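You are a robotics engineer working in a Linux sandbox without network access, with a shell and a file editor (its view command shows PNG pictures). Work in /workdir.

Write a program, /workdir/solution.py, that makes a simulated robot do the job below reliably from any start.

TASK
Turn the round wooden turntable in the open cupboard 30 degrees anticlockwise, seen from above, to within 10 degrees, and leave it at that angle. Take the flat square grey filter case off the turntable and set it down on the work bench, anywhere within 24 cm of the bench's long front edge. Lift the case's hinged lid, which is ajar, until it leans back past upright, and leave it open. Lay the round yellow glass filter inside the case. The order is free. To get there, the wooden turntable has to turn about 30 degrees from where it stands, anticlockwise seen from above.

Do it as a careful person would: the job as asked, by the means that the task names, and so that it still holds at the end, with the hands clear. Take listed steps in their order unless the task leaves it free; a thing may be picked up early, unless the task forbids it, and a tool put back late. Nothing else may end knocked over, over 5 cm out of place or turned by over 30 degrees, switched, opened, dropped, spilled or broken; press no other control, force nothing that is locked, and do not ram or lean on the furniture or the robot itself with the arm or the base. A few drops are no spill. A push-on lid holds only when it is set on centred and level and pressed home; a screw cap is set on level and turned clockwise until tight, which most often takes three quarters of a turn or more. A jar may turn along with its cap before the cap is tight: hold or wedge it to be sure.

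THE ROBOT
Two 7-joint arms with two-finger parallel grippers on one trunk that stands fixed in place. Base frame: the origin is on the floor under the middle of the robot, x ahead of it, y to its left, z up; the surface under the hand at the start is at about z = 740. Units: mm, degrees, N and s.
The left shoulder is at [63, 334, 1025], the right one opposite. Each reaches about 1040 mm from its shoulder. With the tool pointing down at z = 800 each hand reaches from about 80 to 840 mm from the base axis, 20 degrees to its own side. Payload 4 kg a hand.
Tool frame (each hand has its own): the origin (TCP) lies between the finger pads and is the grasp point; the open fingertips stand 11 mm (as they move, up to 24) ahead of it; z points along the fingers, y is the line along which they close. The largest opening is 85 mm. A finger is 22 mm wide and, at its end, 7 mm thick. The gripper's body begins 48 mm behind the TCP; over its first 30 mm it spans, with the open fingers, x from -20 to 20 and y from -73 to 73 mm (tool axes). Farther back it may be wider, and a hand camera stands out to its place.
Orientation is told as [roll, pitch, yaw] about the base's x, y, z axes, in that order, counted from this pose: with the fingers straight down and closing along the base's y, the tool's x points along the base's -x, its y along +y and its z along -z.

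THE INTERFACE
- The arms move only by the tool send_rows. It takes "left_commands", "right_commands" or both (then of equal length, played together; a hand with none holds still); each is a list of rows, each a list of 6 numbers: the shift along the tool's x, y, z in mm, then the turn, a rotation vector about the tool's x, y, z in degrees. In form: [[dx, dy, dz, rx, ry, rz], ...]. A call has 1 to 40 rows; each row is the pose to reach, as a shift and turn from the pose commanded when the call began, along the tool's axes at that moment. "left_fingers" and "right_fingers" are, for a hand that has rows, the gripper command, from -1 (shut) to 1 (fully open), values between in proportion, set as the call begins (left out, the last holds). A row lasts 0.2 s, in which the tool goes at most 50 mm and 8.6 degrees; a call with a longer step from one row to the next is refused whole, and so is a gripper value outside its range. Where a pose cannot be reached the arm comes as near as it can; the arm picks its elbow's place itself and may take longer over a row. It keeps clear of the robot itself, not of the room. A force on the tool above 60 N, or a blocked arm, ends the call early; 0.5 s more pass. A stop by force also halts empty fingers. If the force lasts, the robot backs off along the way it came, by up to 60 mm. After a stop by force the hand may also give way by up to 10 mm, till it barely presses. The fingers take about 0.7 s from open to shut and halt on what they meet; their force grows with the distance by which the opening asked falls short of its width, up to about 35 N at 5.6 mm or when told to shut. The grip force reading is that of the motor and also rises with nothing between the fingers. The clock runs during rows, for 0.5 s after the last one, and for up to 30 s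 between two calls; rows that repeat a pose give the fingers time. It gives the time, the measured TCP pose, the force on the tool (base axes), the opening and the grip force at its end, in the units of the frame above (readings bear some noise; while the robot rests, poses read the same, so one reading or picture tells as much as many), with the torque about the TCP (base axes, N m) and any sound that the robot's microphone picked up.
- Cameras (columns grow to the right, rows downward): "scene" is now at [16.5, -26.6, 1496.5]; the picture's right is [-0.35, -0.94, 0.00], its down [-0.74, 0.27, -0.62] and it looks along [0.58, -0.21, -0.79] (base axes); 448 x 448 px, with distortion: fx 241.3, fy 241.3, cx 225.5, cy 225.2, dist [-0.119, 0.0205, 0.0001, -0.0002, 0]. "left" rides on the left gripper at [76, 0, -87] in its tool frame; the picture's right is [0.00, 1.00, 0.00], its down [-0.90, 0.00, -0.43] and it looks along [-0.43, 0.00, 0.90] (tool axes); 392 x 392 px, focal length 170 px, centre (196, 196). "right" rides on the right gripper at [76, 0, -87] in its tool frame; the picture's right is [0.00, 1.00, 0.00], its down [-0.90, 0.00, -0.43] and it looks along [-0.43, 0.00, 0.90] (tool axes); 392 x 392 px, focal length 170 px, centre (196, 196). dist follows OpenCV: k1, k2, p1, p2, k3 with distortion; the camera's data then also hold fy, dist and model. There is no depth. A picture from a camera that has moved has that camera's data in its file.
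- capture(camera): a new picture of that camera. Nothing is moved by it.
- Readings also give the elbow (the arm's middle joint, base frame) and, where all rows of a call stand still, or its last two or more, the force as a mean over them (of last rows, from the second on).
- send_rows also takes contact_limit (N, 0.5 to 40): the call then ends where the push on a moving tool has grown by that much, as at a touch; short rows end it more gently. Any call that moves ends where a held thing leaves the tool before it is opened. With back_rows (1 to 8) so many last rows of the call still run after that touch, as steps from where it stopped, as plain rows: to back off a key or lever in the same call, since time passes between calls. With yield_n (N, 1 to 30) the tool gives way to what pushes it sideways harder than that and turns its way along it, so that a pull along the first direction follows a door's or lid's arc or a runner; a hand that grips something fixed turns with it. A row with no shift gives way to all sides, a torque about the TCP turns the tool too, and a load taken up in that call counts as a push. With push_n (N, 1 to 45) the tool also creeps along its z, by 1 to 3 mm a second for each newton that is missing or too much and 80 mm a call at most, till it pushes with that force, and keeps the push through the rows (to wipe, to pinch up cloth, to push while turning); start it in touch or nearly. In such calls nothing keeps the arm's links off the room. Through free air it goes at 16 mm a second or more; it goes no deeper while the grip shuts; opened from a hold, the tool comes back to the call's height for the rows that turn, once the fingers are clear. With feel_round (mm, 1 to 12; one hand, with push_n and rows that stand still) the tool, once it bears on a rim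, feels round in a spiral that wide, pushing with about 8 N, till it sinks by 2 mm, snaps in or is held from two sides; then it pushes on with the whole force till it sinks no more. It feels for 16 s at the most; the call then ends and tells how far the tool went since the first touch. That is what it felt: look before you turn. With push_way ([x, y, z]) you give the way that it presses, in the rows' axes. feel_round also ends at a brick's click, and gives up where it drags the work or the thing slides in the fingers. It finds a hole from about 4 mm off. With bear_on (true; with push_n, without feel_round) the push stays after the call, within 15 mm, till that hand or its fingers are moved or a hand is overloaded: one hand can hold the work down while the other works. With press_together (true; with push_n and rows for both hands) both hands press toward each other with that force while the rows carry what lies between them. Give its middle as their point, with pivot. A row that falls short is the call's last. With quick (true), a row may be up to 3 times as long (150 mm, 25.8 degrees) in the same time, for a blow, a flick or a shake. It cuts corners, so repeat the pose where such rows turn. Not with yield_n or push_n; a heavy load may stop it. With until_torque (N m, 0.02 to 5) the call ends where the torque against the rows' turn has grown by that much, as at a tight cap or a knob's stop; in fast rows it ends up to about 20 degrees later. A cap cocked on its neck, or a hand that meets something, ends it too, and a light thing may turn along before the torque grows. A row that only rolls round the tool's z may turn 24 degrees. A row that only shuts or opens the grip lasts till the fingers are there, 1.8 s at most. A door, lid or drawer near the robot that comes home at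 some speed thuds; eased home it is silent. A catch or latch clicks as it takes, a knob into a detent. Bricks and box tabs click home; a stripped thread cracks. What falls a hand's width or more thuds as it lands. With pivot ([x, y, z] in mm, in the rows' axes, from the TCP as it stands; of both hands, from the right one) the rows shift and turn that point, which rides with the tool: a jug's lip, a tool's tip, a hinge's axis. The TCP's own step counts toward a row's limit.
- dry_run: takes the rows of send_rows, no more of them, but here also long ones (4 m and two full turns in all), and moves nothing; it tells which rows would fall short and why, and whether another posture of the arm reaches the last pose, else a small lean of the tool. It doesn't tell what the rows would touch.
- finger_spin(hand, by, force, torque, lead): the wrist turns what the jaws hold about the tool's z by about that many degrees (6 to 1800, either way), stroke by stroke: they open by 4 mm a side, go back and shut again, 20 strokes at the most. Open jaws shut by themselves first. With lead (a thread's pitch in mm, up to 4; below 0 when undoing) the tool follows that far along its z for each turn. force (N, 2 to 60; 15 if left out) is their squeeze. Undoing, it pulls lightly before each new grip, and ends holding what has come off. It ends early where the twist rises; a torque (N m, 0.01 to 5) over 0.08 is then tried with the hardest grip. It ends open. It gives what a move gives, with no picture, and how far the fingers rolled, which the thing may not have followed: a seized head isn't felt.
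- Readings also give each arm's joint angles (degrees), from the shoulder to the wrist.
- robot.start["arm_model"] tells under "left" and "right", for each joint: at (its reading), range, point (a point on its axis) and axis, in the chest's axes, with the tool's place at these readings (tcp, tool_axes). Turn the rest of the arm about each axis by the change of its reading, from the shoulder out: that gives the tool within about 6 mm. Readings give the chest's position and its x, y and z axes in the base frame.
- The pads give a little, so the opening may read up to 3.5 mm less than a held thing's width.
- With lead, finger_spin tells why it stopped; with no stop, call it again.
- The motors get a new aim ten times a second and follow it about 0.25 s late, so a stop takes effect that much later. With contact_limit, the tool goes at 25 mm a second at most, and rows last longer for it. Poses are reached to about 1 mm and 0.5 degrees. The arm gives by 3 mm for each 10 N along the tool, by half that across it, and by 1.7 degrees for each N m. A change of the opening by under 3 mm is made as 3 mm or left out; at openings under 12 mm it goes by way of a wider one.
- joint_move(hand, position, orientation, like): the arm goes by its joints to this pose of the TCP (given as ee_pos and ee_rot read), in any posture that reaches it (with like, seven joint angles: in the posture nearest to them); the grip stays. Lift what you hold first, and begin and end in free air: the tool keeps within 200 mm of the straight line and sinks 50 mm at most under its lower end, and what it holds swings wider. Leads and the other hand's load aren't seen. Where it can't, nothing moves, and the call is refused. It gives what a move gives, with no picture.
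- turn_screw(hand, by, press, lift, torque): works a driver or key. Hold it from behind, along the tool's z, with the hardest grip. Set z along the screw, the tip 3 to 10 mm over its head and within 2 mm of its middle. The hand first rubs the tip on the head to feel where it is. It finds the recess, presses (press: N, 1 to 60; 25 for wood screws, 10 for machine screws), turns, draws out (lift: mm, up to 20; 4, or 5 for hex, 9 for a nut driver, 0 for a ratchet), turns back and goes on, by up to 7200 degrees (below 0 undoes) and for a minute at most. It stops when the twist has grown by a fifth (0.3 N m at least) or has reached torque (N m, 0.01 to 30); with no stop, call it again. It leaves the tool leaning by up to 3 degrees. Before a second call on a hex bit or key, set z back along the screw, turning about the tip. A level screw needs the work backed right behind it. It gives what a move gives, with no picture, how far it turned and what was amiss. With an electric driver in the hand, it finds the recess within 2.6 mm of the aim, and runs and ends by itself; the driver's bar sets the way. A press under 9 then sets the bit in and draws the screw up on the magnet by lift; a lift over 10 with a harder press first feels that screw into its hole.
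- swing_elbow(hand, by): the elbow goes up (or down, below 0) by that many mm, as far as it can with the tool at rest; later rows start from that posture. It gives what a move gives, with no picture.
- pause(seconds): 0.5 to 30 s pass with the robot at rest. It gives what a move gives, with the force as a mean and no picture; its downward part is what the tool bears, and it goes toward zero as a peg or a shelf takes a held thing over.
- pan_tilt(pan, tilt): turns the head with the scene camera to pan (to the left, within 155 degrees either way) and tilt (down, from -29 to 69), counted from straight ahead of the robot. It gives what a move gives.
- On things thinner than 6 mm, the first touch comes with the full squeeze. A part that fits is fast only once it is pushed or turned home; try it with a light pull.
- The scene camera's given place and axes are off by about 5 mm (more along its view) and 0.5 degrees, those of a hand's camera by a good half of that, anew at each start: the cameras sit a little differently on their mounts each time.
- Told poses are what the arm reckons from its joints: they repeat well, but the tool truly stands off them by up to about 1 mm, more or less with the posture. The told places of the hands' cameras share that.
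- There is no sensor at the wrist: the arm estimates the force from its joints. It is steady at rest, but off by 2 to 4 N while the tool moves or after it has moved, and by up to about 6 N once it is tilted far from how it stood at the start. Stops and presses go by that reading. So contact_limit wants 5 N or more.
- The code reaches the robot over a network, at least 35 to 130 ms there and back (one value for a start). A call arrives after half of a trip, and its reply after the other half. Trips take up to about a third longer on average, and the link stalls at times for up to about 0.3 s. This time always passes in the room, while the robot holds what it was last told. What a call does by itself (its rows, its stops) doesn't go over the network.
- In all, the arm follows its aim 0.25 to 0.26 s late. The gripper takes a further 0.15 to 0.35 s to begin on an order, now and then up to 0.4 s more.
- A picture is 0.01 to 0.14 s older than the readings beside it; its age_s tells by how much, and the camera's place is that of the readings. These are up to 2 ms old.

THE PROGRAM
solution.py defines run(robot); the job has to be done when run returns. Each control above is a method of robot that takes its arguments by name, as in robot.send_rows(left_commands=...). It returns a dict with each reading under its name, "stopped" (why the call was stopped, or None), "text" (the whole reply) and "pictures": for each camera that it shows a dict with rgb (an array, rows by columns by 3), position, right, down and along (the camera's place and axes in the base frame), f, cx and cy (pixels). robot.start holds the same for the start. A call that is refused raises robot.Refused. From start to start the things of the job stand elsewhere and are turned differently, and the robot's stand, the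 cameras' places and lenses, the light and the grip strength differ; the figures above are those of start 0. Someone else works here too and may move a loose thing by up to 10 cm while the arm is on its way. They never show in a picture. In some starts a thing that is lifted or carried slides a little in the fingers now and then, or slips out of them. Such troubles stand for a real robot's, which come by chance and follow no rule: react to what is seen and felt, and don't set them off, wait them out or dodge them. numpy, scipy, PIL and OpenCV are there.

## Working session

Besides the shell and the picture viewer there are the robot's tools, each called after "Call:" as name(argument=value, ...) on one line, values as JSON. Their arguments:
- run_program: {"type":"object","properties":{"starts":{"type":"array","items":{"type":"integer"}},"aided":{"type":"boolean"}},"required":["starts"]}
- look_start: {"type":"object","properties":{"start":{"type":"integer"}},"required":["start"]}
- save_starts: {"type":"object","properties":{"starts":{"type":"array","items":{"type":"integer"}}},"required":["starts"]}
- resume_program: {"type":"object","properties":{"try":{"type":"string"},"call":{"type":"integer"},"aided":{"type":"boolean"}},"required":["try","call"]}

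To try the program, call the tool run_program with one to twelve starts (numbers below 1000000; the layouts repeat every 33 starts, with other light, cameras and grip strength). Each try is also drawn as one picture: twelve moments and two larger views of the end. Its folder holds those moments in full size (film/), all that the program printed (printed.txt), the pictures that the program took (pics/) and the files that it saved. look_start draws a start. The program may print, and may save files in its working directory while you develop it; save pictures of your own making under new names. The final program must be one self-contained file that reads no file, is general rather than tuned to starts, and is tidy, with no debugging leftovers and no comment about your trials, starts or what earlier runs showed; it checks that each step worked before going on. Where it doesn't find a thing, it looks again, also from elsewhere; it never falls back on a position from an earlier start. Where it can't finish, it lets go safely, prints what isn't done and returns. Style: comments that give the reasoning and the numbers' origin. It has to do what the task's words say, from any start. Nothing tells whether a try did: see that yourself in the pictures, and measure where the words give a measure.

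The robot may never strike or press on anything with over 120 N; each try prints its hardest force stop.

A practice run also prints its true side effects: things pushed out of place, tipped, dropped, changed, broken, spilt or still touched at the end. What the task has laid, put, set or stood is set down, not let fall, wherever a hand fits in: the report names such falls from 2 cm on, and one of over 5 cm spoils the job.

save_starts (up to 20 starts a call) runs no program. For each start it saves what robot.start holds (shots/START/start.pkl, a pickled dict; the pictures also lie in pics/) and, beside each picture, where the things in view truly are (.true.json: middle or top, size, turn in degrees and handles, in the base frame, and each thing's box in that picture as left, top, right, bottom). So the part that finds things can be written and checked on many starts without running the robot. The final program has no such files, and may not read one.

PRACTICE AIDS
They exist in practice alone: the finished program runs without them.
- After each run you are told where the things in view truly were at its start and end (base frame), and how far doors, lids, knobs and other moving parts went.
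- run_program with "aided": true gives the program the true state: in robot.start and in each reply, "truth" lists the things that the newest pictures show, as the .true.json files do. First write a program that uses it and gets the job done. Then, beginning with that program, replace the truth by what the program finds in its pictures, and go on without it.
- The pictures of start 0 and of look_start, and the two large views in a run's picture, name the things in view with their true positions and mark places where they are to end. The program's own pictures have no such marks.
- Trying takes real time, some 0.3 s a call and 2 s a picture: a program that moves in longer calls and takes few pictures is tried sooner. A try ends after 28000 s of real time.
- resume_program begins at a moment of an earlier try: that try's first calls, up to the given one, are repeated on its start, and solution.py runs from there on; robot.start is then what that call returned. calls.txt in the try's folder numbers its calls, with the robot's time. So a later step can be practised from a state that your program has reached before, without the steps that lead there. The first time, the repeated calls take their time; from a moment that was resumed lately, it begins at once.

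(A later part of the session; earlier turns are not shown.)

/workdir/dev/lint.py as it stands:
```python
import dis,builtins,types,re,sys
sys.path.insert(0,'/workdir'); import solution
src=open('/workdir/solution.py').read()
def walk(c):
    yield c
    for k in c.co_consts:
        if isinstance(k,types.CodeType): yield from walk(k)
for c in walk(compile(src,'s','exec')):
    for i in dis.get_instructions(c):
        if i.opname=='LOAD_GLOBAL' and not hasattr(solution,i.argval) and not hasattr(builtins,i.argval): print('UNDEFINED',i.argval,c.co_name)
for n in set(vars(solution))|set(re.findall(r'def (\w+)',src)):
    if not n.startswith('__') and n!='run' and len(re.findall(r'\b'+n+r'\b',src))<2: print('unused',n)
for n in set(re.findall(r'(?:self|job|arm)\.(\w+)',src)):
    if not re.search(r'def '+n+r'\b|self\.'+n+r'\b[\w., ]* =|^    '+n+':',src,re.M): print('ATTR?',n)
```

```bash
cd /workdir && ls dev dev/src && cat dev/build.sh && ls runs | tail -8
```

```text
dev:
F.sh
build.sh
cam.py
common.py
e1.py
e2.py
e3.py
e4.py
e5.py
ed.py
final_candidate_1.py
kin.py
landings.py
last.sh
lg.sh
lib0.py
lint.py
mimic.py
mkresume.py
mont.py
mounts.pkl
scan.py
src
src_018
src_020
src_024
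src_028
src_032
src_038
sum.sh
t1.py
t10.py
t11.py
t12.py
t13.py
t14.py
t2.py
t3.py
t4.py
t5.py
t6.py
t7.py
t8.py
t9.py
t_ba.py
t_ba2.py
t_cover.py
t_fmap.py
t_goal.py
t_land.py
t_plan.py
t_plan2.py
t_plan3.py
t_plan4.py
t_plan5.py
t_route.py
u1.py
u10.py
u11.py
u12.py
u13.py
u14.py
u15.py
u16.py
u17.py
u18.py
u19.py
u2.py
u20.py
u21.py
u22.py
u23.py
u3.py
u4.py
u5.py
u6.py
u7.py
u8.py
u9.py
v1.py
v2.py
v3.py
v4.py
v5.py
v6.py
v7.py

dev/src:
10_geometry.py
20_vision.py
30_things.py
35_bench.py
40_room.py
50_arm.py
60_ways.py
70_job.py
x_collect.py
x_dbg.py
x_drop.py
x_edge.py
x_fdrop.py
x_log.py
x_shut.py
x_watch.py
#!/bin/bash
cd /workdir; cat dev/src/[0-9]*.py > solution.py; [ "$1" = dbg ] && cat dev/src/x_dbg.py >> solution.py; python dev/lint.py && wc -l solution.py
042_start16
042_start23
043_start15
043_start23
043_start31
043_start32
044_start14
044_start23
```

```bash
cd /workdir && cat dev/src/x_edge.py; wc -l dev/src/*
```

```text
_run2 = run
def run(robot):
    rng=np.random.default_rng(int(np.asarray(robot.start['pictures']['scene']['rgb']).sum())); S={}
    take,lower=Job.take_case,Arm.lower
    def take2(j,grasp): S['g']=grasp; return take(j,grasp)
    def lower2(a,pose):
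        if 'x' in S: return lower(a,pose)
        S['x']=1; g=S['g']; c=a.pose@g.inverse()
        tip=90*np.sign(g.p[1])*X if abs(g.R[1,1])>.7 else -90*Y
        for yaw,dx in itertools.product(rng.permutation([0,30,-30,60,-60]),(90,40,140,0)):
            goal=upright([c.p[0]+dx,c.p[1]-30,BENCH_Z],azimuth_of(c.R[:,0])+yaw)@Pose(TRAY_HALF*UP,spin(tip))
            way=[p@g for p in subdivided([c,c.shifted(60*UP),goal.shifted(40*UP),goal.shifted(12*UP)],20,10)]
            if a.can_follow(way+[goal@g,(goal@g).backed(110)],['bench'],NO_LOAD): break
        else:
            print('NO INJECTION'); return lower(a,pose)
        a.follow(way); lower(a,goal@g); a.withdraw(12,35); print('INJECT',goal.p,goal.R[:,2],goal.R[2]); raise Trouble('stood on edge')
    Job.take_case,Arm.lower=take2,lower2
    _run2(robot)
  211 dev/src/10_geometry.py
   84 dev/src/20_vision.py
  179 dev/src/30_things.py
   42 dev/src/35_bench.py
   88 dev/src/40_room.py
  272 dev/src/50_arm.py
  214 dev/src/60_ways.py
  653 dev/src/70_job.py
   74 dev/src/x_collect.py
   56 dev/src/x_dbg.py
   24 dev/src/x_drop.py
   19 dev/src/x_edge.py
   13 dev/src/x_fdrop.py
    6 dev/src/x_log.py
   10 dev/src/x_shut.py
   13 dev/src/x_watch.py
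 1958 total
```

```bash
cd /workdir && dev/build.sh dbg && cat dev/src/x_edge.py >> solution.py && cat dev/src/10_geometry.py dev/src/20_vision.py
```

```text
ATTR? pop
ATTR? get
1799 solution.py
"""Turn the turntable, bring the filter case to the bench, open it, lay the yellow filter in.

The right arm does all the work and the left one stands aside. Where things are comes from
the pictures; the constants are the sizes of things and of the hand. Units: mm, degrees, N.
"""

import itertools
from contextlib import contextmanager, suppress
from dataclasses import dataclass, replace
from operator import itemgetter

import cv2
import numpy as np
from scipy import ndimage
from scipy.spatial.transform import Rotation

# ---------------------------------------------------------------------------------------
# What the task asks
# ---------------------------------------------------------------------------------------

TURN_GOAL = 30.0
TURN_SLACK = 4.0        # well inside the 10 degrees allowed
STRIP_DEPTH = 240.0     # the case has to stand this near to the bench's front edge
LID_GOAL = 118.0        # leaves room for the hand over the tray; the hinge stops at 125
LID_ENOUGH = 105.0      # clearly past upright

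# ---------------------------------------------------------------------------------------
# Sizes, as measured on the things and on the hand
# ---------------------------------------------------------------------------------------

BENCH_Z = 740.0                     # as given; the robot's trunk does not rise or sink
TABLE_RADIUS, TABLE_THICK = 165.0, 20.0
TABLE_OVER_BENCH = 243.0            # height of the turntable's top on the cupboard's shelf
TRAY_HALF, TRAY_HIGH, WALL = 47.0, 14.0, 3.0
HINGE = np.array([-48.0, 0.0, 15.0])    # in the case's frame, see Case
LID_LONG = 95.0
LID_AJAR, LID_DOWN = 25.0, 2.6      # down, it rests on its catch
LID_LEAST = 21.0                    # from this angle on the fingers pass under the lid
TAB_WIDE = 23.0                     # the tab stands 8 mm out from the middle of the lid's free edge
FILTER_RADIUS, FILTER_THICK = 31.5, 7.0
GLASS_RADIUS = 27.0
ON_FLOOR, ON_WALL = WALL, 11.0      # the filter's height in the tray, and propped on the tray's wall
PAD_HALF = 11.0                     # half the width of a finger
FULL_GAP = 85.0

X, Y, UP = np.eye(3)
TOOL_DOWN = np.diag([-1.0, 1.0, -1.0])  # the tool's axes at roll = pitch = yaw = 0


class Trouble(Exception):
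    """A step did not work; the text says what was seen or felt."""


class NoRoom(Trouble):
    """A move was not begun, since it would come too near to something."""

    def __str__(self):
        return "there is no free way for the arm"


# ---------------------------------------------------------------------------------------
# Geometry
# ---------------------------------------------------------------------------------------

def norm(v):
    return np.linalg.norm(v, axis=-1)


def unit(v):
    v = np.asarray(v, float)
    return v / np.maximum(norm(v), 1e-9)[..., None]


def wrap(angle, period=360.0):
    return (angle + period / 2) % period - period / 2


def heading(azimuth):
    a = np.radians(azimuth)
    return np.stack([np.cos(a), np.sin(a), np.zeros_like(a)], axis=-1)


def azimuth_of(v):
    return float(np.degrees(np.arctan2(v[1], v[0])))


def spin(rotation_vector):
    return Rotation.from_rotvec(rotation_vector, degrees=True).as_matrix()


def spin_vector(matrix):
    return Rotation.from_matrix(matrix).as_rotvec(degrees=True)


@dataclass(frozen=True)
class Pose:
    """A frame: its origin p and its axes as the columns of R."""
    p: np.ndarray
    R: np.ndarray

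    def __matmul__(self, other):
        return Pose(self.p + self.R @ other.p, self.R @ other.R)

    def inverse(self):
        return Pose(-self.R.T @ self.p, self.R.T)

    def place(self, points):
        return np.asarray(points, float) @ self.R.T + self.p

    def local(self, points):
        return (points - self.p) @ self.R

    def shifted(self, by):
        return Pose(self.p + by, self.R)

    def backed(self, distance, ceiling=np.inf):
        """Moved back along its own z, though to no greater height than the ceiling."""
        return Pose(np.minimum(self.p - distance * self.R[:, 2], [np.inf, np.inf, ceiling]), self.R)

    def turned(self, rotation_vector, about):
        turn = spin(rotation_vector)
        return Pose(about + turn @ (self.p - about), turn @ self.R)


def upright(p, azimuth):
    return Pose(np.asarray(p, float), spin(azimuth * UP))


def pointing(p, azimuth, dip, roll=0.0):
    """The tool with its fingers toward an azimuth, dipping; at roll 0 the camera is on top."""
    return Pose(np.asarray(p, float),
                spin(azimuth * UP) @ spin((dip - 270.0) * Y) @ spin((roll + 180.0) * UP))


def subdivided(poses, step, turn_step):
    """The poses after the first, with straight moves between them cut into short ones."""
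    fine = []
    for a, b in zip(poses, poses[1:]):
        turn = spin_vector(b.R @ a.R.T)
        count = int(np.ceil(max(norm(b.p - a.p) / step, norm(turn) / turn_step, 1)))
        fine += [Pose(a.p + s * (b.p - a.p), spin(s * turn) @ a.R)
                 for s in np.arange(1, count + 1) / count]
    return fine


def arc(pose, axis, about, angle):
    """Poses on a circle about an axis; chords of 3 degrees stay within 0.1 mm of it."""
    count = int(np.ceil(max(abs(angle) / 3.0, 1)))
    return [pose.turned(axis * angle * k / count, about) for k in range(1, count + 1)]


def tip_lead(gap):
    """How far the fingertips stand ahead of the TCP.

    They swing on links 57 mm long; the offsets make that the given 11 mm open and 24 mm shut.
    """
    return np.sqrt(57.15 ** 2 - (gap / 2 - 4.9) ** 2) - 32.5


@dataclass(frozen=True)
class Case:
    """The filter case. Its frame: middle of the underside, x from the hinge to the tab."""
    pose: Pose
    lid: float

    @property
    def facing(self):
        return azimuth_of(self.pose.R[:, 0])

    @property
    def upturned(self):
        return self.pose.R[2, 2] < -0.5

    @property
    def on_edge(self):
        return abs(self.pose.R[2, 2]) < 0.5

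    @property
    def half_depth(self):
        """How far its corners reach out from its middle along the base's x."""
        return TRAY_HALF * np.abs(self.pose.R[0, :2]).sum()

    @property
    def lid_pose(self):
        """The lid's frame: middle of the hinge, x along the lid, z out of its labelled face."""
        return self.pose @ Pose(HINGE, spin(-self.lid * Y))

    def put(self, place, azimuth):
        """Moved from the origin to a place, and turned there about the vertical."""
        return Case(upright(place, azimuth) @ self.pose, self.lid)

    def seat(self, place):
        """How high over the bench the filter lies if its middle is at a place."""
        out = np.abs(self.pose.local(place)[:2]) - TRAY_HALF
        if out.max() < 2 - WALL - FILTER_RADIUS:        # a look is good to 2 mm
            return ON_FLOOR
        return ON_WALL if norm(np.maximum(out, 0)) < FILTER_RADIUS - WALL else 0.0


def level_case(lid):
    return Case(upright([0, 0, 0], 0), lid)


# How the case can come to rest after a fall, each at the origin: level with its lid at any angle,
# on its lid, or on one of its four sides. The tab and the hinge stand out, and tilt it by 5 degrees.
UPTURNED = Case(Pose(HINGE * X + WALL * UP, spin(180 * X)) @ level_case(LID_DOWN).lid_pose.inverse(), LID_DOWN)
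LYING = [*map(level_case, range(5, 130, 20)), UPTURNED]
STANDING = [Case(Pose(TRAY_HALF * UP, spin(turn)), lid)
            for turn in (90 * X, -90 * X, 85 * Y, -85 * Y) for lid in (LID_AJAR / 3, LID_AJAR)]


# ---------------------------------------------------------------------------------------
# Pictures, and fitting outlines to them
# ---------------------------------------------------------------------------------------

def blurred(image, sigma):
    return cv2.GaussianBlur(image, (0, 0), sigma)


class View:
    """A picture with its camera, which stands as told unless a better pose is given."""

    def __init__(self, picture, pose=None):
        self.rgb = np.asarray(picture["rgb"], np.float32)
        axes = np.column_stack([picture["right"], picture["down"], picture["along"]])
        self.pose = pose or Pose(np.array(picture["position"], float), spin(spin_vector(axes)))
        self.focal = np.array([picture["f"], picture.get("fy", picture["f"])])
        self.centre = np.array([picture["cx"], picture["cy"]]) - 0.5    # counted from pixel middles
        self.bend = picture.get("dist", (0.0, 0.0))[:2]
        # The colour gradient's structure tensor. Dividing by the contrast round about lets
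        # a faint clean edge count nearly as much as a strong one, and wood grain less.
        level = blurred(self.rgb, 0.6)
        du, dv = (cv2.Sobel(level, cv2.CV_32F, a, 1 - a, scale=1 / 8) for a in (1, 0))
        tensor = np.stack([du * du, du * dv, dv * dv], axis=-1).mean(axis=2)
        usual = blurred(np.sqrt(tensor[..., 0] + tensor[..., 2]) + 0.02 * level.mean(axis=2), 4.0) + 0.8
        self.tensor = tensor / usual[..., None] ** 2
        # About 0 on grey and black things, 0.2 on the bench and 0.5 on the turntable.
        self.warmth = (level[..., 0] - level[..., 2]) / (level[..., 0] + level[..., 2] + 20)

    def project(self, points):
        inside = self.pose.local(points)
        flat = inside[..., :2] / np.maximum(inside[..., 2:], 1e-3)
        r2 = np.minimum((flat ** 2).sum(axis=-1, keepdims=True), 3.0)
        return self.centre + self.focal * flat * (1 + self.bend[0] * r2 + self.bend[1] * r2 ** 2)

    def covers(self, points):
        pixels = self.project(points)
        return ((pixels > 1) & (pixels < len(self.rgb) - 2)).all(axis=-1)

    def sample(self, image, points):
        """An image's values where a 2-D array of points shows; 0 outside the picture."""
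        pixels = np.clip(self.project(points), -9, 9999).astype(np.float32)
        return cv2.remap(image, pixels, None, cv2.INTER_LINEAR)

    def edge_strength(self, points, directions, blur=0.0):
        """How well the picture has an edge at each point that runs in the given direction."""
        du, dv = np.moveaxis(unit(self.project(points + directions) - self.project(points)), -1, 0)
        uu, uv, vv = np.moveaxis(self.sample(blurred(self.tensor, blur) if blur else self.tensor, points), -1, 0)
        along = np.maximum(uu * du * du + 2 * uv * du * dv + vv * dv * dv, 0)
        return np.sqrt(np.maximum(uu + vv - along, 0)) - np.sqrt(along)


def maximise(score, start, spread, rounds=14, crowd=150):
    """Climb a score of many parameter sets at once by the cross-entropy method."""
    random = np.random.default_rng(0)
    best, shape = np.array(start, float), np.diag(np.square(spread))
    for _ in range(rounds):
        trials = random.multivariate_normal(best, shape, crowd)
        trials[0] = best
        elite = trials[np.argsort(score(trials))[-crowd // 10:]]
        shape = 0.3 * shape + 0.7 * (elite - best).T @ (elite - best) / len(elite)
        best = elite.mean(axis=0)
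    return best, float(score(best[None])[0])


def strokes(corners, spacing):
    """Points along a chain of straight lines, each with its direction: shape (n, 2, 3)."""
    corners = np.asarray(corners, float)
    rows = []
    for a, b in zip(corners, corners[1:]):
        count = max(int(round(norm(b - a) / spacing)), 1)
        rows += [(a + (b - a) * (k + 0.5) / count, unit(b - a)) for k in range(count)]
    return np.array(rows)


def oblong(x0, x1, half_width, z, spacing):
    return strokes([(x0, -half_width, z), (x1, -half_width, z), (x1, half_width, z),
                    (x0, half_width, z), (x0, -half_width, z)], spacing)


def grid(xs, ys, z):
    x, y = np.meshgrid(xs, ys, indexing="ij")
    return np.stack([x, y, np.full(x.shape, float(z))], axis=-1)
```

```bash
cd /workdir && cat dev/src/30_things.py dev/src/35_bench.py dev/src/40_room.py
```

```text
# ---------------------------------------------------------------------------------------
# Finding things
# ---------------------------------------------------------------------------------------

def camera_mount(view, tool):
    """The hand camera's pose in the tool's frame, from where it sees the open pads.

    The told place is some millimetres out, which is more than the fingers have to spare
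    beside the tray's wall. Also gives how well the pads' outline fitted.
    """
    tip, root, half = tip_lead(FULL_GAP), tip_lead(FULL_GAP) - 35.4, 10.4   # as the pads show
    outline = []
    for side in (-1, 1):
        face, rubber, back = side * (FULL_GAP / 2 + np.array([0, 1.9, 7.3]))
        outline += [strokes([(half, rubber, tip), (half, rubber, root)], 2.5),
                    strokes([(half, back, tip), (half, back, root)], 2.5),
                    strokes([(half, face, tip), (-half, face, tip), (-half, face, root)], 2.5),
                    strokes([(half, face, tip), (half, back, tip)], 1.2),
                    strokes([(half, rubber, root), (half, back, root)], 1.0)]
    outline = np.concatenate(outline)
    seen = view.pose.inverse() @ tool
    points, directions = seen.place(outline[:, 0]), outline[:, 1] @ tool.R.T

    def score(x, blur=0.0):     # x: shift along the camera's axes, roll about its view
        moved = points @ spin(x[:, 3:] * UP).transpose(0, 2, 1) + x[:, None, :3]
        return view.edge_strength(view.pose.place(moved), directions, blur).mean(axis=1)

    rough, _ = maximise(lambda x: score(x, 1.5), np.zeros(4), [4, 4, 4, 0.1], rounds=8, crowd=1000)
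    x, fit = maximise(score, rough, [0.6, 0.6, 0.6, 0.3])
    return (Pose(x[:3], spin(x[3] * UP)) @ seen).inverse(), fit


def hidden(points, eye, low, high):
    """Which points a box hides from the eye; all in the box's frame."""
    toward = eye - points + 1e-9
    a, b = (np.add(low, 0.2) - points) / toward, (np.subtract(high, 0.2) - points) / toward
    return np.maximum(np.minimum(a, b).max(axis=-1), 0) < np.maximum(a, b).min(axis=-1)


def case_outline(case, view, spacing):
    """The case's edges that a view shows.

    Gives points with directions (in the tray's or the lid's frame), which of them belong to
    the lid, and their shares of the outline's length in the picture. The sizes are those
    that show in pictures: the rim is too thin for two edges and counts as one.
    """
    outer, rim, front, top, under = 46.8, 45.2, 94.3, 1.75, -1.25
    tray = np.r_[oblong(-rim, rim, rim, TRAY_HIGH, spacing), oblong(-outer, outer, outer, 0, spacing)]
    label = oblong(30.0, 61.3, 34.4, top, spacing)
    tab = strokes([(front, -11.5, top), (102, -11.5, top), (102, 11.5, top), (front, 11.5, top)], spacing)
    outline = np.r_[tray, oblong(-0.5, front, outer, top, spacing),
                    oblong(-0.5, front, outer, under, spacing), label, tab]
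    on_lid = np.arange(len(outline)) >= len(tray)
    blocks = [(case.lid_pose, (-0.5, -outer, under), (front, outer, top)),
              (case.pose, (-outer, -outer, 0), (outer, outer, WALL))]
    blocks += [(case.pose @ upright([0, 0, 0], side), (rim, -outer, 0), (outer, outer, TRAY_HIGH))
               for side in (0, 90, 180, 270)]
    (points,), (directions,) = place_outline(outline, on_lid, case, np.zeros((1, 4)))
    shown = ~np.any([hidden(frame.local(points), frame.local(view.pose.p), *corners)
                     for frame, *corners in blocks], axis=0)
    outline, on_lid, points, directions = outline[shown], on_lid[shown], points[shown], directions[shown]
    # Edges that fall on each other in the picture, as those of a lid seen edge-on, count once.
    pixels = view.project(points) @ [1, 1j]
    pieces = spacing * (view.project(points + directions) @ [1, 1j] - pixels) + 1e-6
    apart = (pixels[:, None] - pixels) / pieces         # along and across each piece, in its lengths
    overlap = np.maximum(1 - np.abs(apart.real), 0) * np.exp(-(apart.imag * np.abs(pieces) / 1.7) ** 2)
    pictured = view.covers(points)                      # up to 40 % may lie outside the picture
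    length = pictured * np.abs(pieces) / overlap.sum(axis=1)
    return outline, on_lid, length / (length.sum() + 1e-6) * min(pictured.mean() / 0.6, 1)


def place_outline(outline, on_lid, case, changes):
    """An outline in the base frame for many changes of the case: in x, y, facing and lid angle."""
    tray = spin(changes[:, 2:3] * UP) @ case.pose.R
    lid = tray @ spin(-(case.lid + changes[:, 3:]) * Y)
    flat = outline.reshape(-1, 3)
    both = np.where(np.repeat(on_lid, 2)[:, None], flat @ lid.transpose(0, 2, 1), flat @ tray.transpose(0, 2, 1))
    origin = (case.pose.p + changes[:, :2] @ [X, Y])[:, None] + on_lid[:, None] * (tray @ HINGE)[:, None]
    return both[:, ::2] + origin, both[:, 1::2]


def fit_case(view, case, reach=3.0):
    """The case's pose near a guess (some `reach` mm and degrees off), and how well it fits."""
    spread = reach * np.array([1, 1, 1, not case.upturned]) + 1e-6
    for blur, spacing, share in ((1.2, 7.0, 1.0), (0.0, 3.5, 0.3)):
        outline, on_lid, weight = case_outline(case, view, spacing)

        def strength(changes):
            return view.edge_strength(*place_outline(outline, on_lid, case, changes), blur)

        x, _ = maximise(lambda x: strength(x) @ weight, np.zeros(4), share * spread, rounds=12, crowd=200)
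        case = Case(case.pose.turned(x[2] * UP, case.pose.p).shifted(x[:2] @ [X, Y]), case.lid + x[3])
    # On edge and seen from above, the case is little more than parallel lines. They count only if
    # they end with it: one length further along, a true case fits by less than 0.2.
    along = np.r_[2 * TRAY_HALF * np.cross(case.pose.R[:, 2], UP), 0]
    shown = np.minimum(strength(np.outer([0, 1, -1], along)), 1)    # strong edges must not make up for missing ones
    fit, *further = shown @ weight
    return case, fit - case.on_edge * max(max(further) - 0.2, 0)


def search_case(view, places, rests, expected=None):
    """The best fit of the case as expected, or resting at one of the places and facing any way."""
    middle = places.mean(axis=0)
    shifts = (places - middle)[:, None]
    wood = max(np.percentile(view.sample(view.warmth, places[None]), 70), 0.1)
    grey = np.clip(3 - 3.5 * view.warmth / wood, 0, 1)
    border = oblong(-38, 38, 38, 0, 25)[:, 0]       # clear of the edges, and of a filter in the tray

    def greyness(case, shifts):
        parts = case.pose.place(border + WALL * UP), case.lid_pose.place(border + TRAY_HALF * X)
        return np.array([view.sample(grey, points + shifts).mean(axis=1) for points in parts])

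    def best_place(facing, rest):
        case = rest.put(middle, facing)
        outline, on_lid, weight = case_outline(case, view, 20.0)
        points, directions = place_outline(outline, on_lid, case, np.zeros((1, 4)))
        score = (np.minimum(view.edge_strength(points + shifts, directions, 1.2), 1.0) @ weight
                 + 0.4 * greyness(case, shifts).mean(axis=0))
        return rest.put(places[score.argmax()], facing), score.max()

    guesses, found = [expected] if expected else [], []
    for rest in rests:
        ranked = sorted((best_place(facing, rest) for facing in range(0, 360, 8)), key=itemgetter(1))
        guesses += [case for case, _ in ranked[-max(8 // len(rests), 3):]]
    for case, fit in (fit_case(view, guess, 4.0) for guess in guesses):
        possible = norm((places - case.pose.p)[:, :2]).min() < 12 and -5 < case.lid < 130
        # Edges round bare wood are no case, however well they fit. A true tray is over 0.9 grey;
        # of a true lid, three quarters may lie outside the picture.
        grey_tray, grey_lid = greyness(case, np.zeros((1, 1, 3)))[:, 0]
        found.append((case, possible * fit * min(1, 0.2 + grey_tray, 0.8 + grey_lid)))
    # An open tray by itself passes for a shut case, so a fit that also explains a raised lid goes first.
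    return max(found, key=lambda pair: pair[1] + 0.001 * min(pair[0].lid, 60))


def fit_turntable(view, guess, reach):
    """The middle of the turntable's top near a guess, and how well its outline fits."""
    around, rounding = np.arange(0, 360, 3.0), 2.0
    core = guess + (TABLE_RADIUS - rounding) * heading(around) - TABLE_THICK / 2 * UP
    directions = heading(around + 90)
    # The outline is where lines of sight graze the rounded rim: on top behind, below in front.
    outward = unit(np.cross(core - view.pose.p, directions))
    rim = core + rounding * outward + (TABLE_THICK / 2 - rounding) * np.sign(outward) * UP

    def score(x, blur=0.0):
        points = rim + np.c_[x, 0 * x[:, 0]][:, None]
        within, without = (view.sample(view.warmth, points + out * heading(around)) for out in (-8, 8))
        return (view.edge_strength(points, directions, blur) + 3 * np.minimum(within - without, 0.25)).mean(axis=1)

    rough, _ = maximise(lambda x: score(x, 1.0), [0, 0], [reach, reach], rounds=6, crowd=1000)
    x, fit = maximise(score, rough, [1.5, 1.5], rounds=8)
    return guess + [*x, 0], fit


def find_turntable(view):
    """The turntable anywhere at its height: a disc of its size, warmer in colour than all else."""
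    places = grid(np.arange(400, 1300, 10), np.arange(-800, 800, 10), BENCH_Z + TABLE_OVER_BENCH)
    wood = np.clip(view.sample(view.warmth, places) - 0.35, 0, 0.15)     # midway from bench to turntable
    disc = cv2.getStructuringElement(cv2.MORPH_ELLIPSE, (33, 33)).astype(np.float32)    # in cells of 10 mm
    return fit_turntable(view, places.reshape(-1, 3)[cv2.filter2D(wood, -1, disc).argmax()], 35)


def grain_direction(view, top, case=None):
    """The azimuth of the turntable's grain, which tells how far it has turned, and how clearly it shows."""
    steps = np.arange(-150.0, 150.0, 1.5)
    places = top + grid(steps, steps, 0)
    wood = np.log(view.sample(view.rgb[..., :2].sum(axis=2), places) + 20)
    bare = norm(places - top) < 140
    if case:    # tray and lid, each with a margin of about a centimetre
        for frame, half, high in ((case.pose, 55, 20), (case.lid_pose @ upright(TRAY_HALF * X, 0), 60, 5)):
            bare &= ~hidden(frame.local(places), frame.local(view.pose.p), (-half, -half, -5), (half, half, high))
    streaks = np.clip(wood - blurred(wood, 5), -0.1, 0.1)[bare]
    # Summed along the right direction the streaks add up; along any other they cancel.
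    azimuths = np.arange(0, 180, 0.5)
    across = (places - top)[bare] @ heading(azimuths + 90).T
    power = [(np.bincount(((row + 150) / 2).astype(int), streaks) ** 2).sum() for row in across.T]
    power = ndimage.gaussian_filter1d(power, 1.5, mode="wrap")
    return azimuths[power.argmax()], power.max() / np.median(power)


def find_filter(view, near, reach):
    """Where the filter lies within reach of a place, at that place's height.

    Also gives the match, up to 1, with a yellow disc that has nothing yellow round it.
    """
    cell = max(1.0, reach / 150)
    steps, span = np.arange(-reach - 40, reach + 40, cell), np.arange(-(38 // cell), 38 // cell + 1) * cell
    places = near + grid(steps, steps, 0)
    _, green, blue = np.moveaxis(blurred(view.rgb, 0.8), -1, 0)
    yellow = (green - blue) / (green + blue + 10)       # bench 0.1 to 0.2, glass over 0.5
    yellow = view.sample(np.clip((yellow - 0.25) / 0.15, 0, 1), places)
    radius = norm(grid(span, span, 0))
    glass, round_it = radius < GLASS_RADIUS, (radius >= GLASS_RADIUS) & (radius < 38)
    match = cv2.filter2D(yellow, -1, glass / glass.sum() - round_it / round_it.sum())
    return places.reshape(-1, 3)[blurred(match, 2).argmax()], float(match.max())


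def find_bench_edge(view):
    """The x of the bench's front edge: the farthest line across the front with dark beyond it.

    The floor may be as light as the bench, but the robot's dark base lies behind at least an
    eighth of the edge. So the edge scores over 1, and joints between planks under 0.1.
    """
    xs = np.arange(100.0, 420.0, 2.0)
    places, light = grid(xs, np.arange(-300, 300, 5), BENCH_Z), np.log(view.rgb.mean(axis=2) + 5)
    drop = view.sample(light, places + 4 * X) - view.sample(light, places - 4 * X)
    line = view.edge_strength(places, Y).mean(axis=1) * np.percentile(drop, 88, axis=1)
    peaks = xs[(line > 0.3) & (line == ndimage.maximum_filter1d(line, 7))]
    return peaks[-1] if len(peaks) else None


def bare_bench(view, places):
    """Which places have the bench's wood behind them; shadows on it keep its hue."""
    front = grid(np.arange(260, 500, 10), np.arange(-500, 500, 10), BENCH_Z)
    front = front[view.covers(front)][None]     # most of this is bare, so it tells the wood's colour
    warm, light = blurred(view.warmth, 0.8), blurred(view.rgb.mean(axis=2), 1.0)
    wood = ((warm > 0.4 * np.median(view.sample(warm, front)))
            & (light > 0.3 * np.median(view.sample(light, front))))
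    # Shiny things mirror the wood in streaks; shrinking the wood by 3 pixels wipes those out.
    return view.sample(ndimage.binary_erosion(wood, iterations=3).astype(np.float32), places) > 0.5


# ---------------------------------------------------------------------------------------
# The room, as distances to what the arm must not touch
# ---------------------------------------------------------------------------------------

def box(pose, low, high):
    """A solid as a function: the distance of points from a box, negative inside."""
    middle, half = (np.add(high, low)) / 2, np.subtract(high, low) / 2

    def distance(points):
        over = np.abs(pose.local(points) - middle) - half
        return norm(np.maximum(over, 0)) + np.minimum(over.max(axis=-1), 0)
    return distance


def drum(top, radius, height):
    def distance(points):
        out = norm(points[..., :2] - top[:2]) - radius
        over = np.abs(points[..., 2] - top[2] + height / 2) - height / 2
        return np.hypot(np.maximum(out, 0), np.maximum(over, 0)) + np.minimum(np.maximum(out, over), 0)
    return distance


def rod(a, b, radius):
    def distance(points):
        along = np.clip((points - a) @ (b - a) / ((b - a) @ (b - a)), 0, 1)
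        return norm(points - a - along[..., None] * (b - a)) - radius
    return distance


def cupboard_solids(frame):
    """The cupboard round the middle of the turntable's top, x pointing into it.

    Its sizes were read off pictures and rounded outward.
    """
    door = frame @ upright([-125, -155, 0], 218)
    return [box(frame, (-140, 175, -243), (300, 700, 250)),     # the shut left half
            box(frame, (-140, -210, -243), (300, -145, 250)),   # right side
            box(frame, (-150, -220, 205), (300, 700, 250)),     # top
            box(frame, (-80, -220, 250), (300, 700, 500)),      # what stands on it
            box(frame, (-95, -210, -243), (300, 700, -33)),     # shelf and what is under it
            box(frame, (-140, -210, -243), (300, 700, -190)),   # sill
            box(frame, (-185, 225, -170), (-140, 255, -20)),    # handle of the shut door
            box(door, (0, -15, -243), (370, 60, 225))]          # the open door


def case_solids(case):
    return [box(case.pose, (-TRAY_HALF, -TRAY_HALF, 0), (TRAY_HALF, TRAY_HALF, TRAY_HIGH)),
            box(case.lid_pose, (0, -TRAY_HALF, -2), (LID_LONG + 8, TRAY_HALF, 2))]


def clutter_solid(views, low, high, filter_place):
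    """What else stands on the bench: all space between two corners that no view sees through."""
    cell = 8.0
    cells = np.stack(np.meshgrid(*map(np.arange, low, high, [cell] * 3), indexing="ij"), axis=-1)
    free = np.any([bare_bench(view, cells.reshape(len(cells), -1, 3)) for view in views], axis=0)
    free = free.reshape(cells.shape[:3]) | (norm((cells - filter_place)[..., :2]) < FILTER_RADIUS + 12)
    # Nothing floats, though a lens overhangs its foot by up to two cells.
    free |= ndimage.minimum_filter(np.logical_or.accumulate(free, axis=2), size=(5, 5, 1))
    field = ndimage.distance_transform_edt(free, sampling=cell)

    def distance(points):
        within = np.clip(points, low, high)
        index = np.moveaxis((within - low) / cell, -1, 0)
        return np.hypot(ndimage.map_coordinates(field, index, order=1, mode="nearest"),
                        norm(points - within)) - cell / 2
    return distance


class Room(dict):
    """Lists of solids by name."""

    def distance(self, points, names=None):
        nearest = np.full(points.shape[:-1], 1e3)
        for name in self if names is None else names:
            for solid in self.get(name, ()):
                nearest = np.minimum(nearest, solid(points))
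        return nearest

    @contextmanager
    def without(self, name):
        """For plans in which that thing will be elsewhere or in the hand."""
        solids = self.pop(name)
        try:
            yield
        finally:
            self[name] = solids
```

```bash
cd /workdir && cat dev/src/50_arm.py
```

```text
# ---------------------------------------------------------------------------------------
# The arm
# ---------------------------------------------------------------------------------------

class Kinematics:
    """An arm's joints from robot.start["arm_model"]; works on many postures at once."""

    def __init__(self, start, side):
        model = start["arm_model"][side]
        chest = Pose(np.array(start["chest position"]), np.array(start["chest axes"]).T)
        self.zero = np.array(model["at"])
        self.low, self.high = np.array(model["range"]).T
        self.points = chest.place(model["point"])
        self.axes = unit(model["axis"]) @ chest.R.T
        self.tool = chest @ Pose(np.array(model["tcp"]), np.array(model["tool_axes"]).T)

    def forward(self, q):
        """TCP places, tool axes, joint places and joint axes for postures q."""
        R, shift = np.tile(np.eye(3), (len(q), 1, 1)), np.zeros((len(q), 3))
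        joints, axes = [], []
        for point, axis, angle in zip(self.points, self.axes, (q - self.zero).T):
            joints.append(R @ point + shift)
            axes.append(R @ axis)
            R = R @ spin(angle[:, None] * axis)
            shift = joints[-1] - R @ point
        return R @ self.tool.p + shift, R @ self.tool.R, np.stack(joints, 1), np.stack(axes, 1)

    def toward(self, q, pose, rounds):
        """Move postures to a pose with the least joint motion, as the arm does in rows.

        Also gives what is left of the miss (mm; 1 mrad counts as 1 mm) and the Jacobian's
        least singular value, which is small where the joints would have to whip round.
        """
        for _ in range(rounds):
            p, R, joints, axes = self.forward(q)
            miss = np.c_[(pose.p - p) / 1000, np.radians(spin_vector(pose.R @ R.transpose(0, 2, 1)))]
            Jt = np.concatenate([np.cross(axes, (p[:, None] - joints) / 1000), axes], axis=2)
            JJt = Jt.transpose(0, 2, 1) @ Jt
            step = np.degrees(Jt @ np.linalg.solve(JJt + 1e-5 * np.eye(6), miss[..., None]))[..., 0]
            step /= np.maximum(1, np.abs(step).max(axis=1, keepdims=True) / 25)
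            q = np.clip(q + step, self.low, self.high)
        return q, 1000 * norm(miss), np.sqrt(np.abs(np.linalg.eigvalsh(JJt)[:, 0]))


def finger_balls(gap):
    """Balls (x, y, z, radius in the tool's frame) that cover the two fingers."""
    return np.array([[0, side * (gap / 2 + out), tip_lead(gap) - back, radius]
                     for side in (-1, 1) for out, back, radius in ((3, 11, 13), (10, 42, 17))])


# The rest of the hand: knuckles, palm, motor box, camera, the wrist's sensor bar, wrist.
HAND_BALLS = np.array([[0, 46, -62, 25], [0, -46, -62, 25], [0, 0, -85, 38], [-38, 0, -101, 24],
                       [79, 0, -100, 24], [55, 22, -152, 27], [55, -22, -152, 27]]
                      + [[0, 0, z, 47] for z in (-140, -185, -230, -275, -320)], float)
LINK_RADIUS = 52.0
NO_LOAD = np.zeros((0, 4))
# A posture high over the bench with the wrist nearly straight, so that the forearm twists freely.
RAISED = np.array([0, 8, 0, 130, 0, 15, 0], float)


@dataclass
class Plan:
    """A way for the tool, the posture and opening to begin it with, and the room to spare."""
    way: list
    posture: np.ndarray
    gap: float
    spare: float


class Arm:
    """One arm: readings, plans that keep clear of the room, and moves."""

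    def __init__(self, robot, side, room):
        self.robot, self.side, self.room = robot, side, room
        self.kinematics = Kinematics(robot.start, side)
        self.reading = robot.start
        self.random = np.random.default_rng(0)

    @property
    def pose(self):
        turn = Rotation.from_euler("xyz", self.reading[self.side + "_ee_rot"], degrees=True)
        return Pose(np.array(self.reading[self.side + "_ee_pos"], float), turn.as_matrix() @ TOOL_DOWN)

    @property
    def posture(self):
        return np.array(self.reading[self.side + "_joint angles"], float)

    @property
    def gap(self):
        return self.reading[self.side + "_finger_gap"]

    def solids(self):
        """This arm as an obstacle for the other one."""
        p, _, joints, _ = self.kinematics.forward(self.posture[None])
        chain = [*joints[0, [0, 1, 3, 5]], p[0]]
        return [rod(a, b, 90) for a, b in zip(chain, chain[1:])]

    # ----- planning

    def hand_clearance(self, p, R, gap, touching, load):
        """Least distance of hand and load from the room; fingers and load may be at `touching`."""
        def distance(balls, names):
            centres = balls[:, :3] @ R.transpose(0, 2, 1) + p[:, None]
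            return (self.room.distance(centres, names) - balls[:, 3]).min(axis=1)

        return np.minimum(distance(HAND_BALLS, self.room),
                          distance(np.r_[finger_balls(gap), load], set(self.room) - set(touching)))

    def clearance(self, q, gap, touching=(), load=NO_LOAD):
        """The same for the whole arm in some postures."""
        p, R, joints, _ = self.kinematics.forward(q)
        shoulder, elbow, wrist = joints[:, 1], joints[:, 3], joints[:, 5]
        links = np.stack([shoulder + s * (elbow - shoulder) for s in (0.6, 0.8, 1.0)]
                         + [elbow + s * (wrist - elbow) for s in (0.2, 0.4, 0.6, 0.8)], axis=1)
        return np.minimum(self.room.distance(links).min(axis=1) - LINK_RADIUS,
                          self.hand_clearance(p, R, gap, touching, load))

    def forecast(self, q, way, gap, touching, load):
        """Those of some postures from which rows can follow a way, with their room and comfort."""
        kin, first = self.kinematics, q
        spare, comfort = np.full(len(q), 1e3), np.zeros(len(q))
        poses = [way[0]] + subdivided(way, 25, 8)
        for pose in poses:
            if not len(q):
                break
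            q, miss, agility = kin.toward(q, pose, 3)
            # The real joints stray a few degrees from this forecast, hence the 6 degrees.
            to_stop = np.minimum(q - kin.low, kin.high - q).min(axis=1) - 6
            freedom = np.minimum(2 * to_stop, 600 * (agility - 0.04))
            spare = np.min([spare, self.clearance(q, gap, touching, load), freedom], axis=0)
            # With the wrist straight, small turns of the tool swing the whole arm.
            comfort += np.minimum(np.minimum(freedom, 1.5 * np.abs(q[:, 5])), 60) / len(poses)
            keep = (miss < 3) & (spare > 0)
            q, first, spare, comfort = q[keep], first[keep], spare[keep], comfort[keep]
        return first, spare, comfort

    def can_follow(self, way, touching, load):
        """Whether rows can follow a way from the present posture."""
        return len(self.forecast(self.posture[None], [self.pose, *way], self.gap, touching, load)[0]) > 0

    def try_way(self, way, gap, touching, load):
        """The plan with the best posture for a way; None if there is none."""
        kin, places, axes = self.kinematics, np.array([pose.p for pose in way]), np.array([pose.R for pose in way])
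        if self.hand_clearance(places, axes, gap, touching, load).min() <= 0:
            return None
        q = np.r_[self.posture + self.random.normal(0, 25, (60, 7)) * np.linspace(0, 1, 60)[:, None],
                  self.random.uniform(0.8 * kin.low, 0.8 * kin.high, (180, 7))]
        q = kin.toward(q, way[0], 25)[0]
        # The shoulder bent the other way gives the same shapes of the arm, after a long swing.
        q, spare, comfort = self.forecast(q[q[:, 1] > 0], way, gap, touching, load)
        if not len(q):
            return None
        # Room counts most; then a high elbow and a short trip from the present posture.
        elbow = kin.forward(q)[2][:, 3, 2]
        best = np.argmax(np.minimum(spare, 30) + 0.3 * comfort + 0.03 * elbow - 0.06 * norm(q - self.posture))
        return Plan(way, q[best], gap, float(spare[best]))

    def plan(self, ways, gap, touching=(), load=NO_LOAD, enough=15.0):
        """The first of some ways that has enough room, else the roomiest; None if none will do."""
        best = None
        for way in ways:
            plan = self.try_way(way, gap, touching, load)
            if plan and (best is None or plan.spare > best.spare):
                best = plan
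                if best.spare >= enough:
                    break
        return best

    def route(self, here, goal, straight):
        """Postures that lead from one posture to another through free air, by a detour if need be."""
        kin, ends = self.kinematics, np.array([here, goal])
        (end_places, end_axes, _, _), end_room = kin.forward(ends), self.clearance(ends, self.gap)
        share = np.linspace(0, 1, 16)[:, None]
        for spread in straight * [0, 6] + [12, 20, 20, 30, 30, 30, 45, 45, 45, 45, 70, 70]:
            count = 120 if spread else 1
            vias = here + np.sort(self.random.random((count, 2, 1)), axis=1) * (goal - here)
            vias += self.random.normal(0, spread, (count, 1, 7)) + self.random.normal(0, spread / 2, vias.shape)
            stops = np.concatenate([np.tile(here, (count, 1, 1)), np.clip(vias, kin.low + 6, kin.high - 6),
                                    np.tile(goal, (count, 1, 1))], axis=1)
            q = (stops[:, :-1, None] + share * np.diff(stops, axis=1)[:, :, None]).reshape(-1, 7)
            p, R, _, _ = kin.forward(q)
            # 30 mm of room is wanted, less only near an end that has less itself.
            wanted = np.minimum((end_room - 4 + 0.15 * norm(p[:, None] - end_places)).min(axis=1), 30)
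            # joint_move may refuse a leg that tips the fingers upward.
            downward = R[:, 2, 2] < max(end_axes[0, 2, 2], 0) + 0.08
            free = (downward & (self.clearance(q, self.gap) >= wanted)).reshape(count, -1).all(axis=1)
            if free.any():
                # The shortest for the tool, which also should tip as little as it can.
                track = np.c_[p, 300 * R[:, 2]].reshape(count, -1, 6)
                length = np.where(free, norm(np.diff(track, axis=1)).sum(axis=1), np.inf)
                return list(stops[length.argmin(), 1:]) if spread else [goal]
        if here is RAISED or goal is RAISED:
            raise NoRoom
        return self.route(here, RAISED, straight) + self.route(RAISED, goal, straight)

    # ----- moving

    def travel(self, plan):
        """Go through free air to the beginning of a plan, with the plan's opening."""
        if plan is None:
            raise NoRoom
        if abs(self.gap - plan.gap) > 1.5:
            self.grip(plan.gap)
        for straight in (True, False, False, False):    # after a leg that failed, go another way
            stops, postures = self.route(self.posture, plan.posture, straight), []
            for a, b in zip([self.posture] + stops, stops):
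                # Legs of 50 degrees keep the real way close to the one that was checked.
                postures += list(np.linspace(a, b, int(np.abs(b - a).max() / 50) + 2)[1:])
            places, axes, _, _ = self.kinematics.forward(np.array(postures))
            if all(map(self.joint_move, [*map(Pose, places[:-1], axes), plan.way[0]], postures)):
                return
        raise NoRoom

    def joint_move(self, pose, like):
        """One leg by the joints; False if it is refused or ends in quite another posture."""
        turn = pose.R @ TOOL_DOWN
        yaw = azimuth_of(turn[:, 0])
        rest = spin(-yaw * UP) @ turn   # taken apart by hand, so that a level tool is no special case
        angles = [*np.degrees([np.arctan2(-rest[1, 2], rest[1, 1]), np.arctan2(-rest[2, 0], rest[0, 0])]), yaw]
        try:
            self.reading = self.robot.joint_move(hand=self.side, position=pose.p.tolist(),
                                                 orientation=[float(a) for a in angles], like=like.tolist())
        except self.robot.Refused:
            return False
        if self.reading["stopped"]:
            raise Trouble(self.reading["stopped"])
        return np.abs(self.posture - like).max() < 25

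    def feel(self, way, step=25.0, turn_step=6.0, gap=None, **options):
        """Follow a way in rows; gives the reason if the arm stopped on it, else None."""
        poses = subdivided([self.pose, *way], step, turn_step)
        if gap is not None:
            options[self.side + "_fingers"] = float(min(2 * gap / FULL_GAP - 1, 1))
        for first in range(0, len(poses), 40):
            steps = [self.pose.inverse() @ pose for pose in poses[first:first + 40]]
            options[self.side + "_commands"] = [np.r_[s.p, spin_vector(s.R)].tolist() for s in steps]
            self.reading = self.robot.send_rows(**options)
            if self.reading["stopped"]:
                return self.reading["stopped"]
        return None

    def follow(self, way, **options):
        """Follow a way to its end, or raise Trouble."""
        stopped = self.feel(way, **options)
        if stopped or norm(self.pose.p - way[-1].p) > 8:
            raise Trouble(stopped or "the arm fell short of its aim")

    def grip(self, gap):
        self.feel([self.pose], gap=gap)

    def holds(self, width):
        """Whether the shut fingers have a thing of this width between them; the pads give 3.5 mm."""
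        return max(width - 4, 1) < self.gap < width + 4

    def expect_grip(self, width, what):
        if not self.holds(width):
            raise Trouble(f"the opening reads {self.gap} mm, which is not {what}")

    def lower(self, pose):
        """Let a load down to a pose by feel; gives how far above it the load came to rest."""
        for _ in range(3):      # the first touch may be that of a drooping edge
            self.feel([pose.shifted(-5 * UP)], step=4, contact_limit=5)
            if self.pose.p[2] - pose.p[2] < 3 or self.gap < 1:
                break
        return self.pose.p[2] - pose.p[2]

    def withdraw(self, gap, distance, ceiling=np.inf):
        """Let go and back out along the fingers, which is how they came in."""
        self.grip(gap)
        self.feel([self.pose.backed(distance * k / 5, ceiling) for k in range(1, 6)])
```

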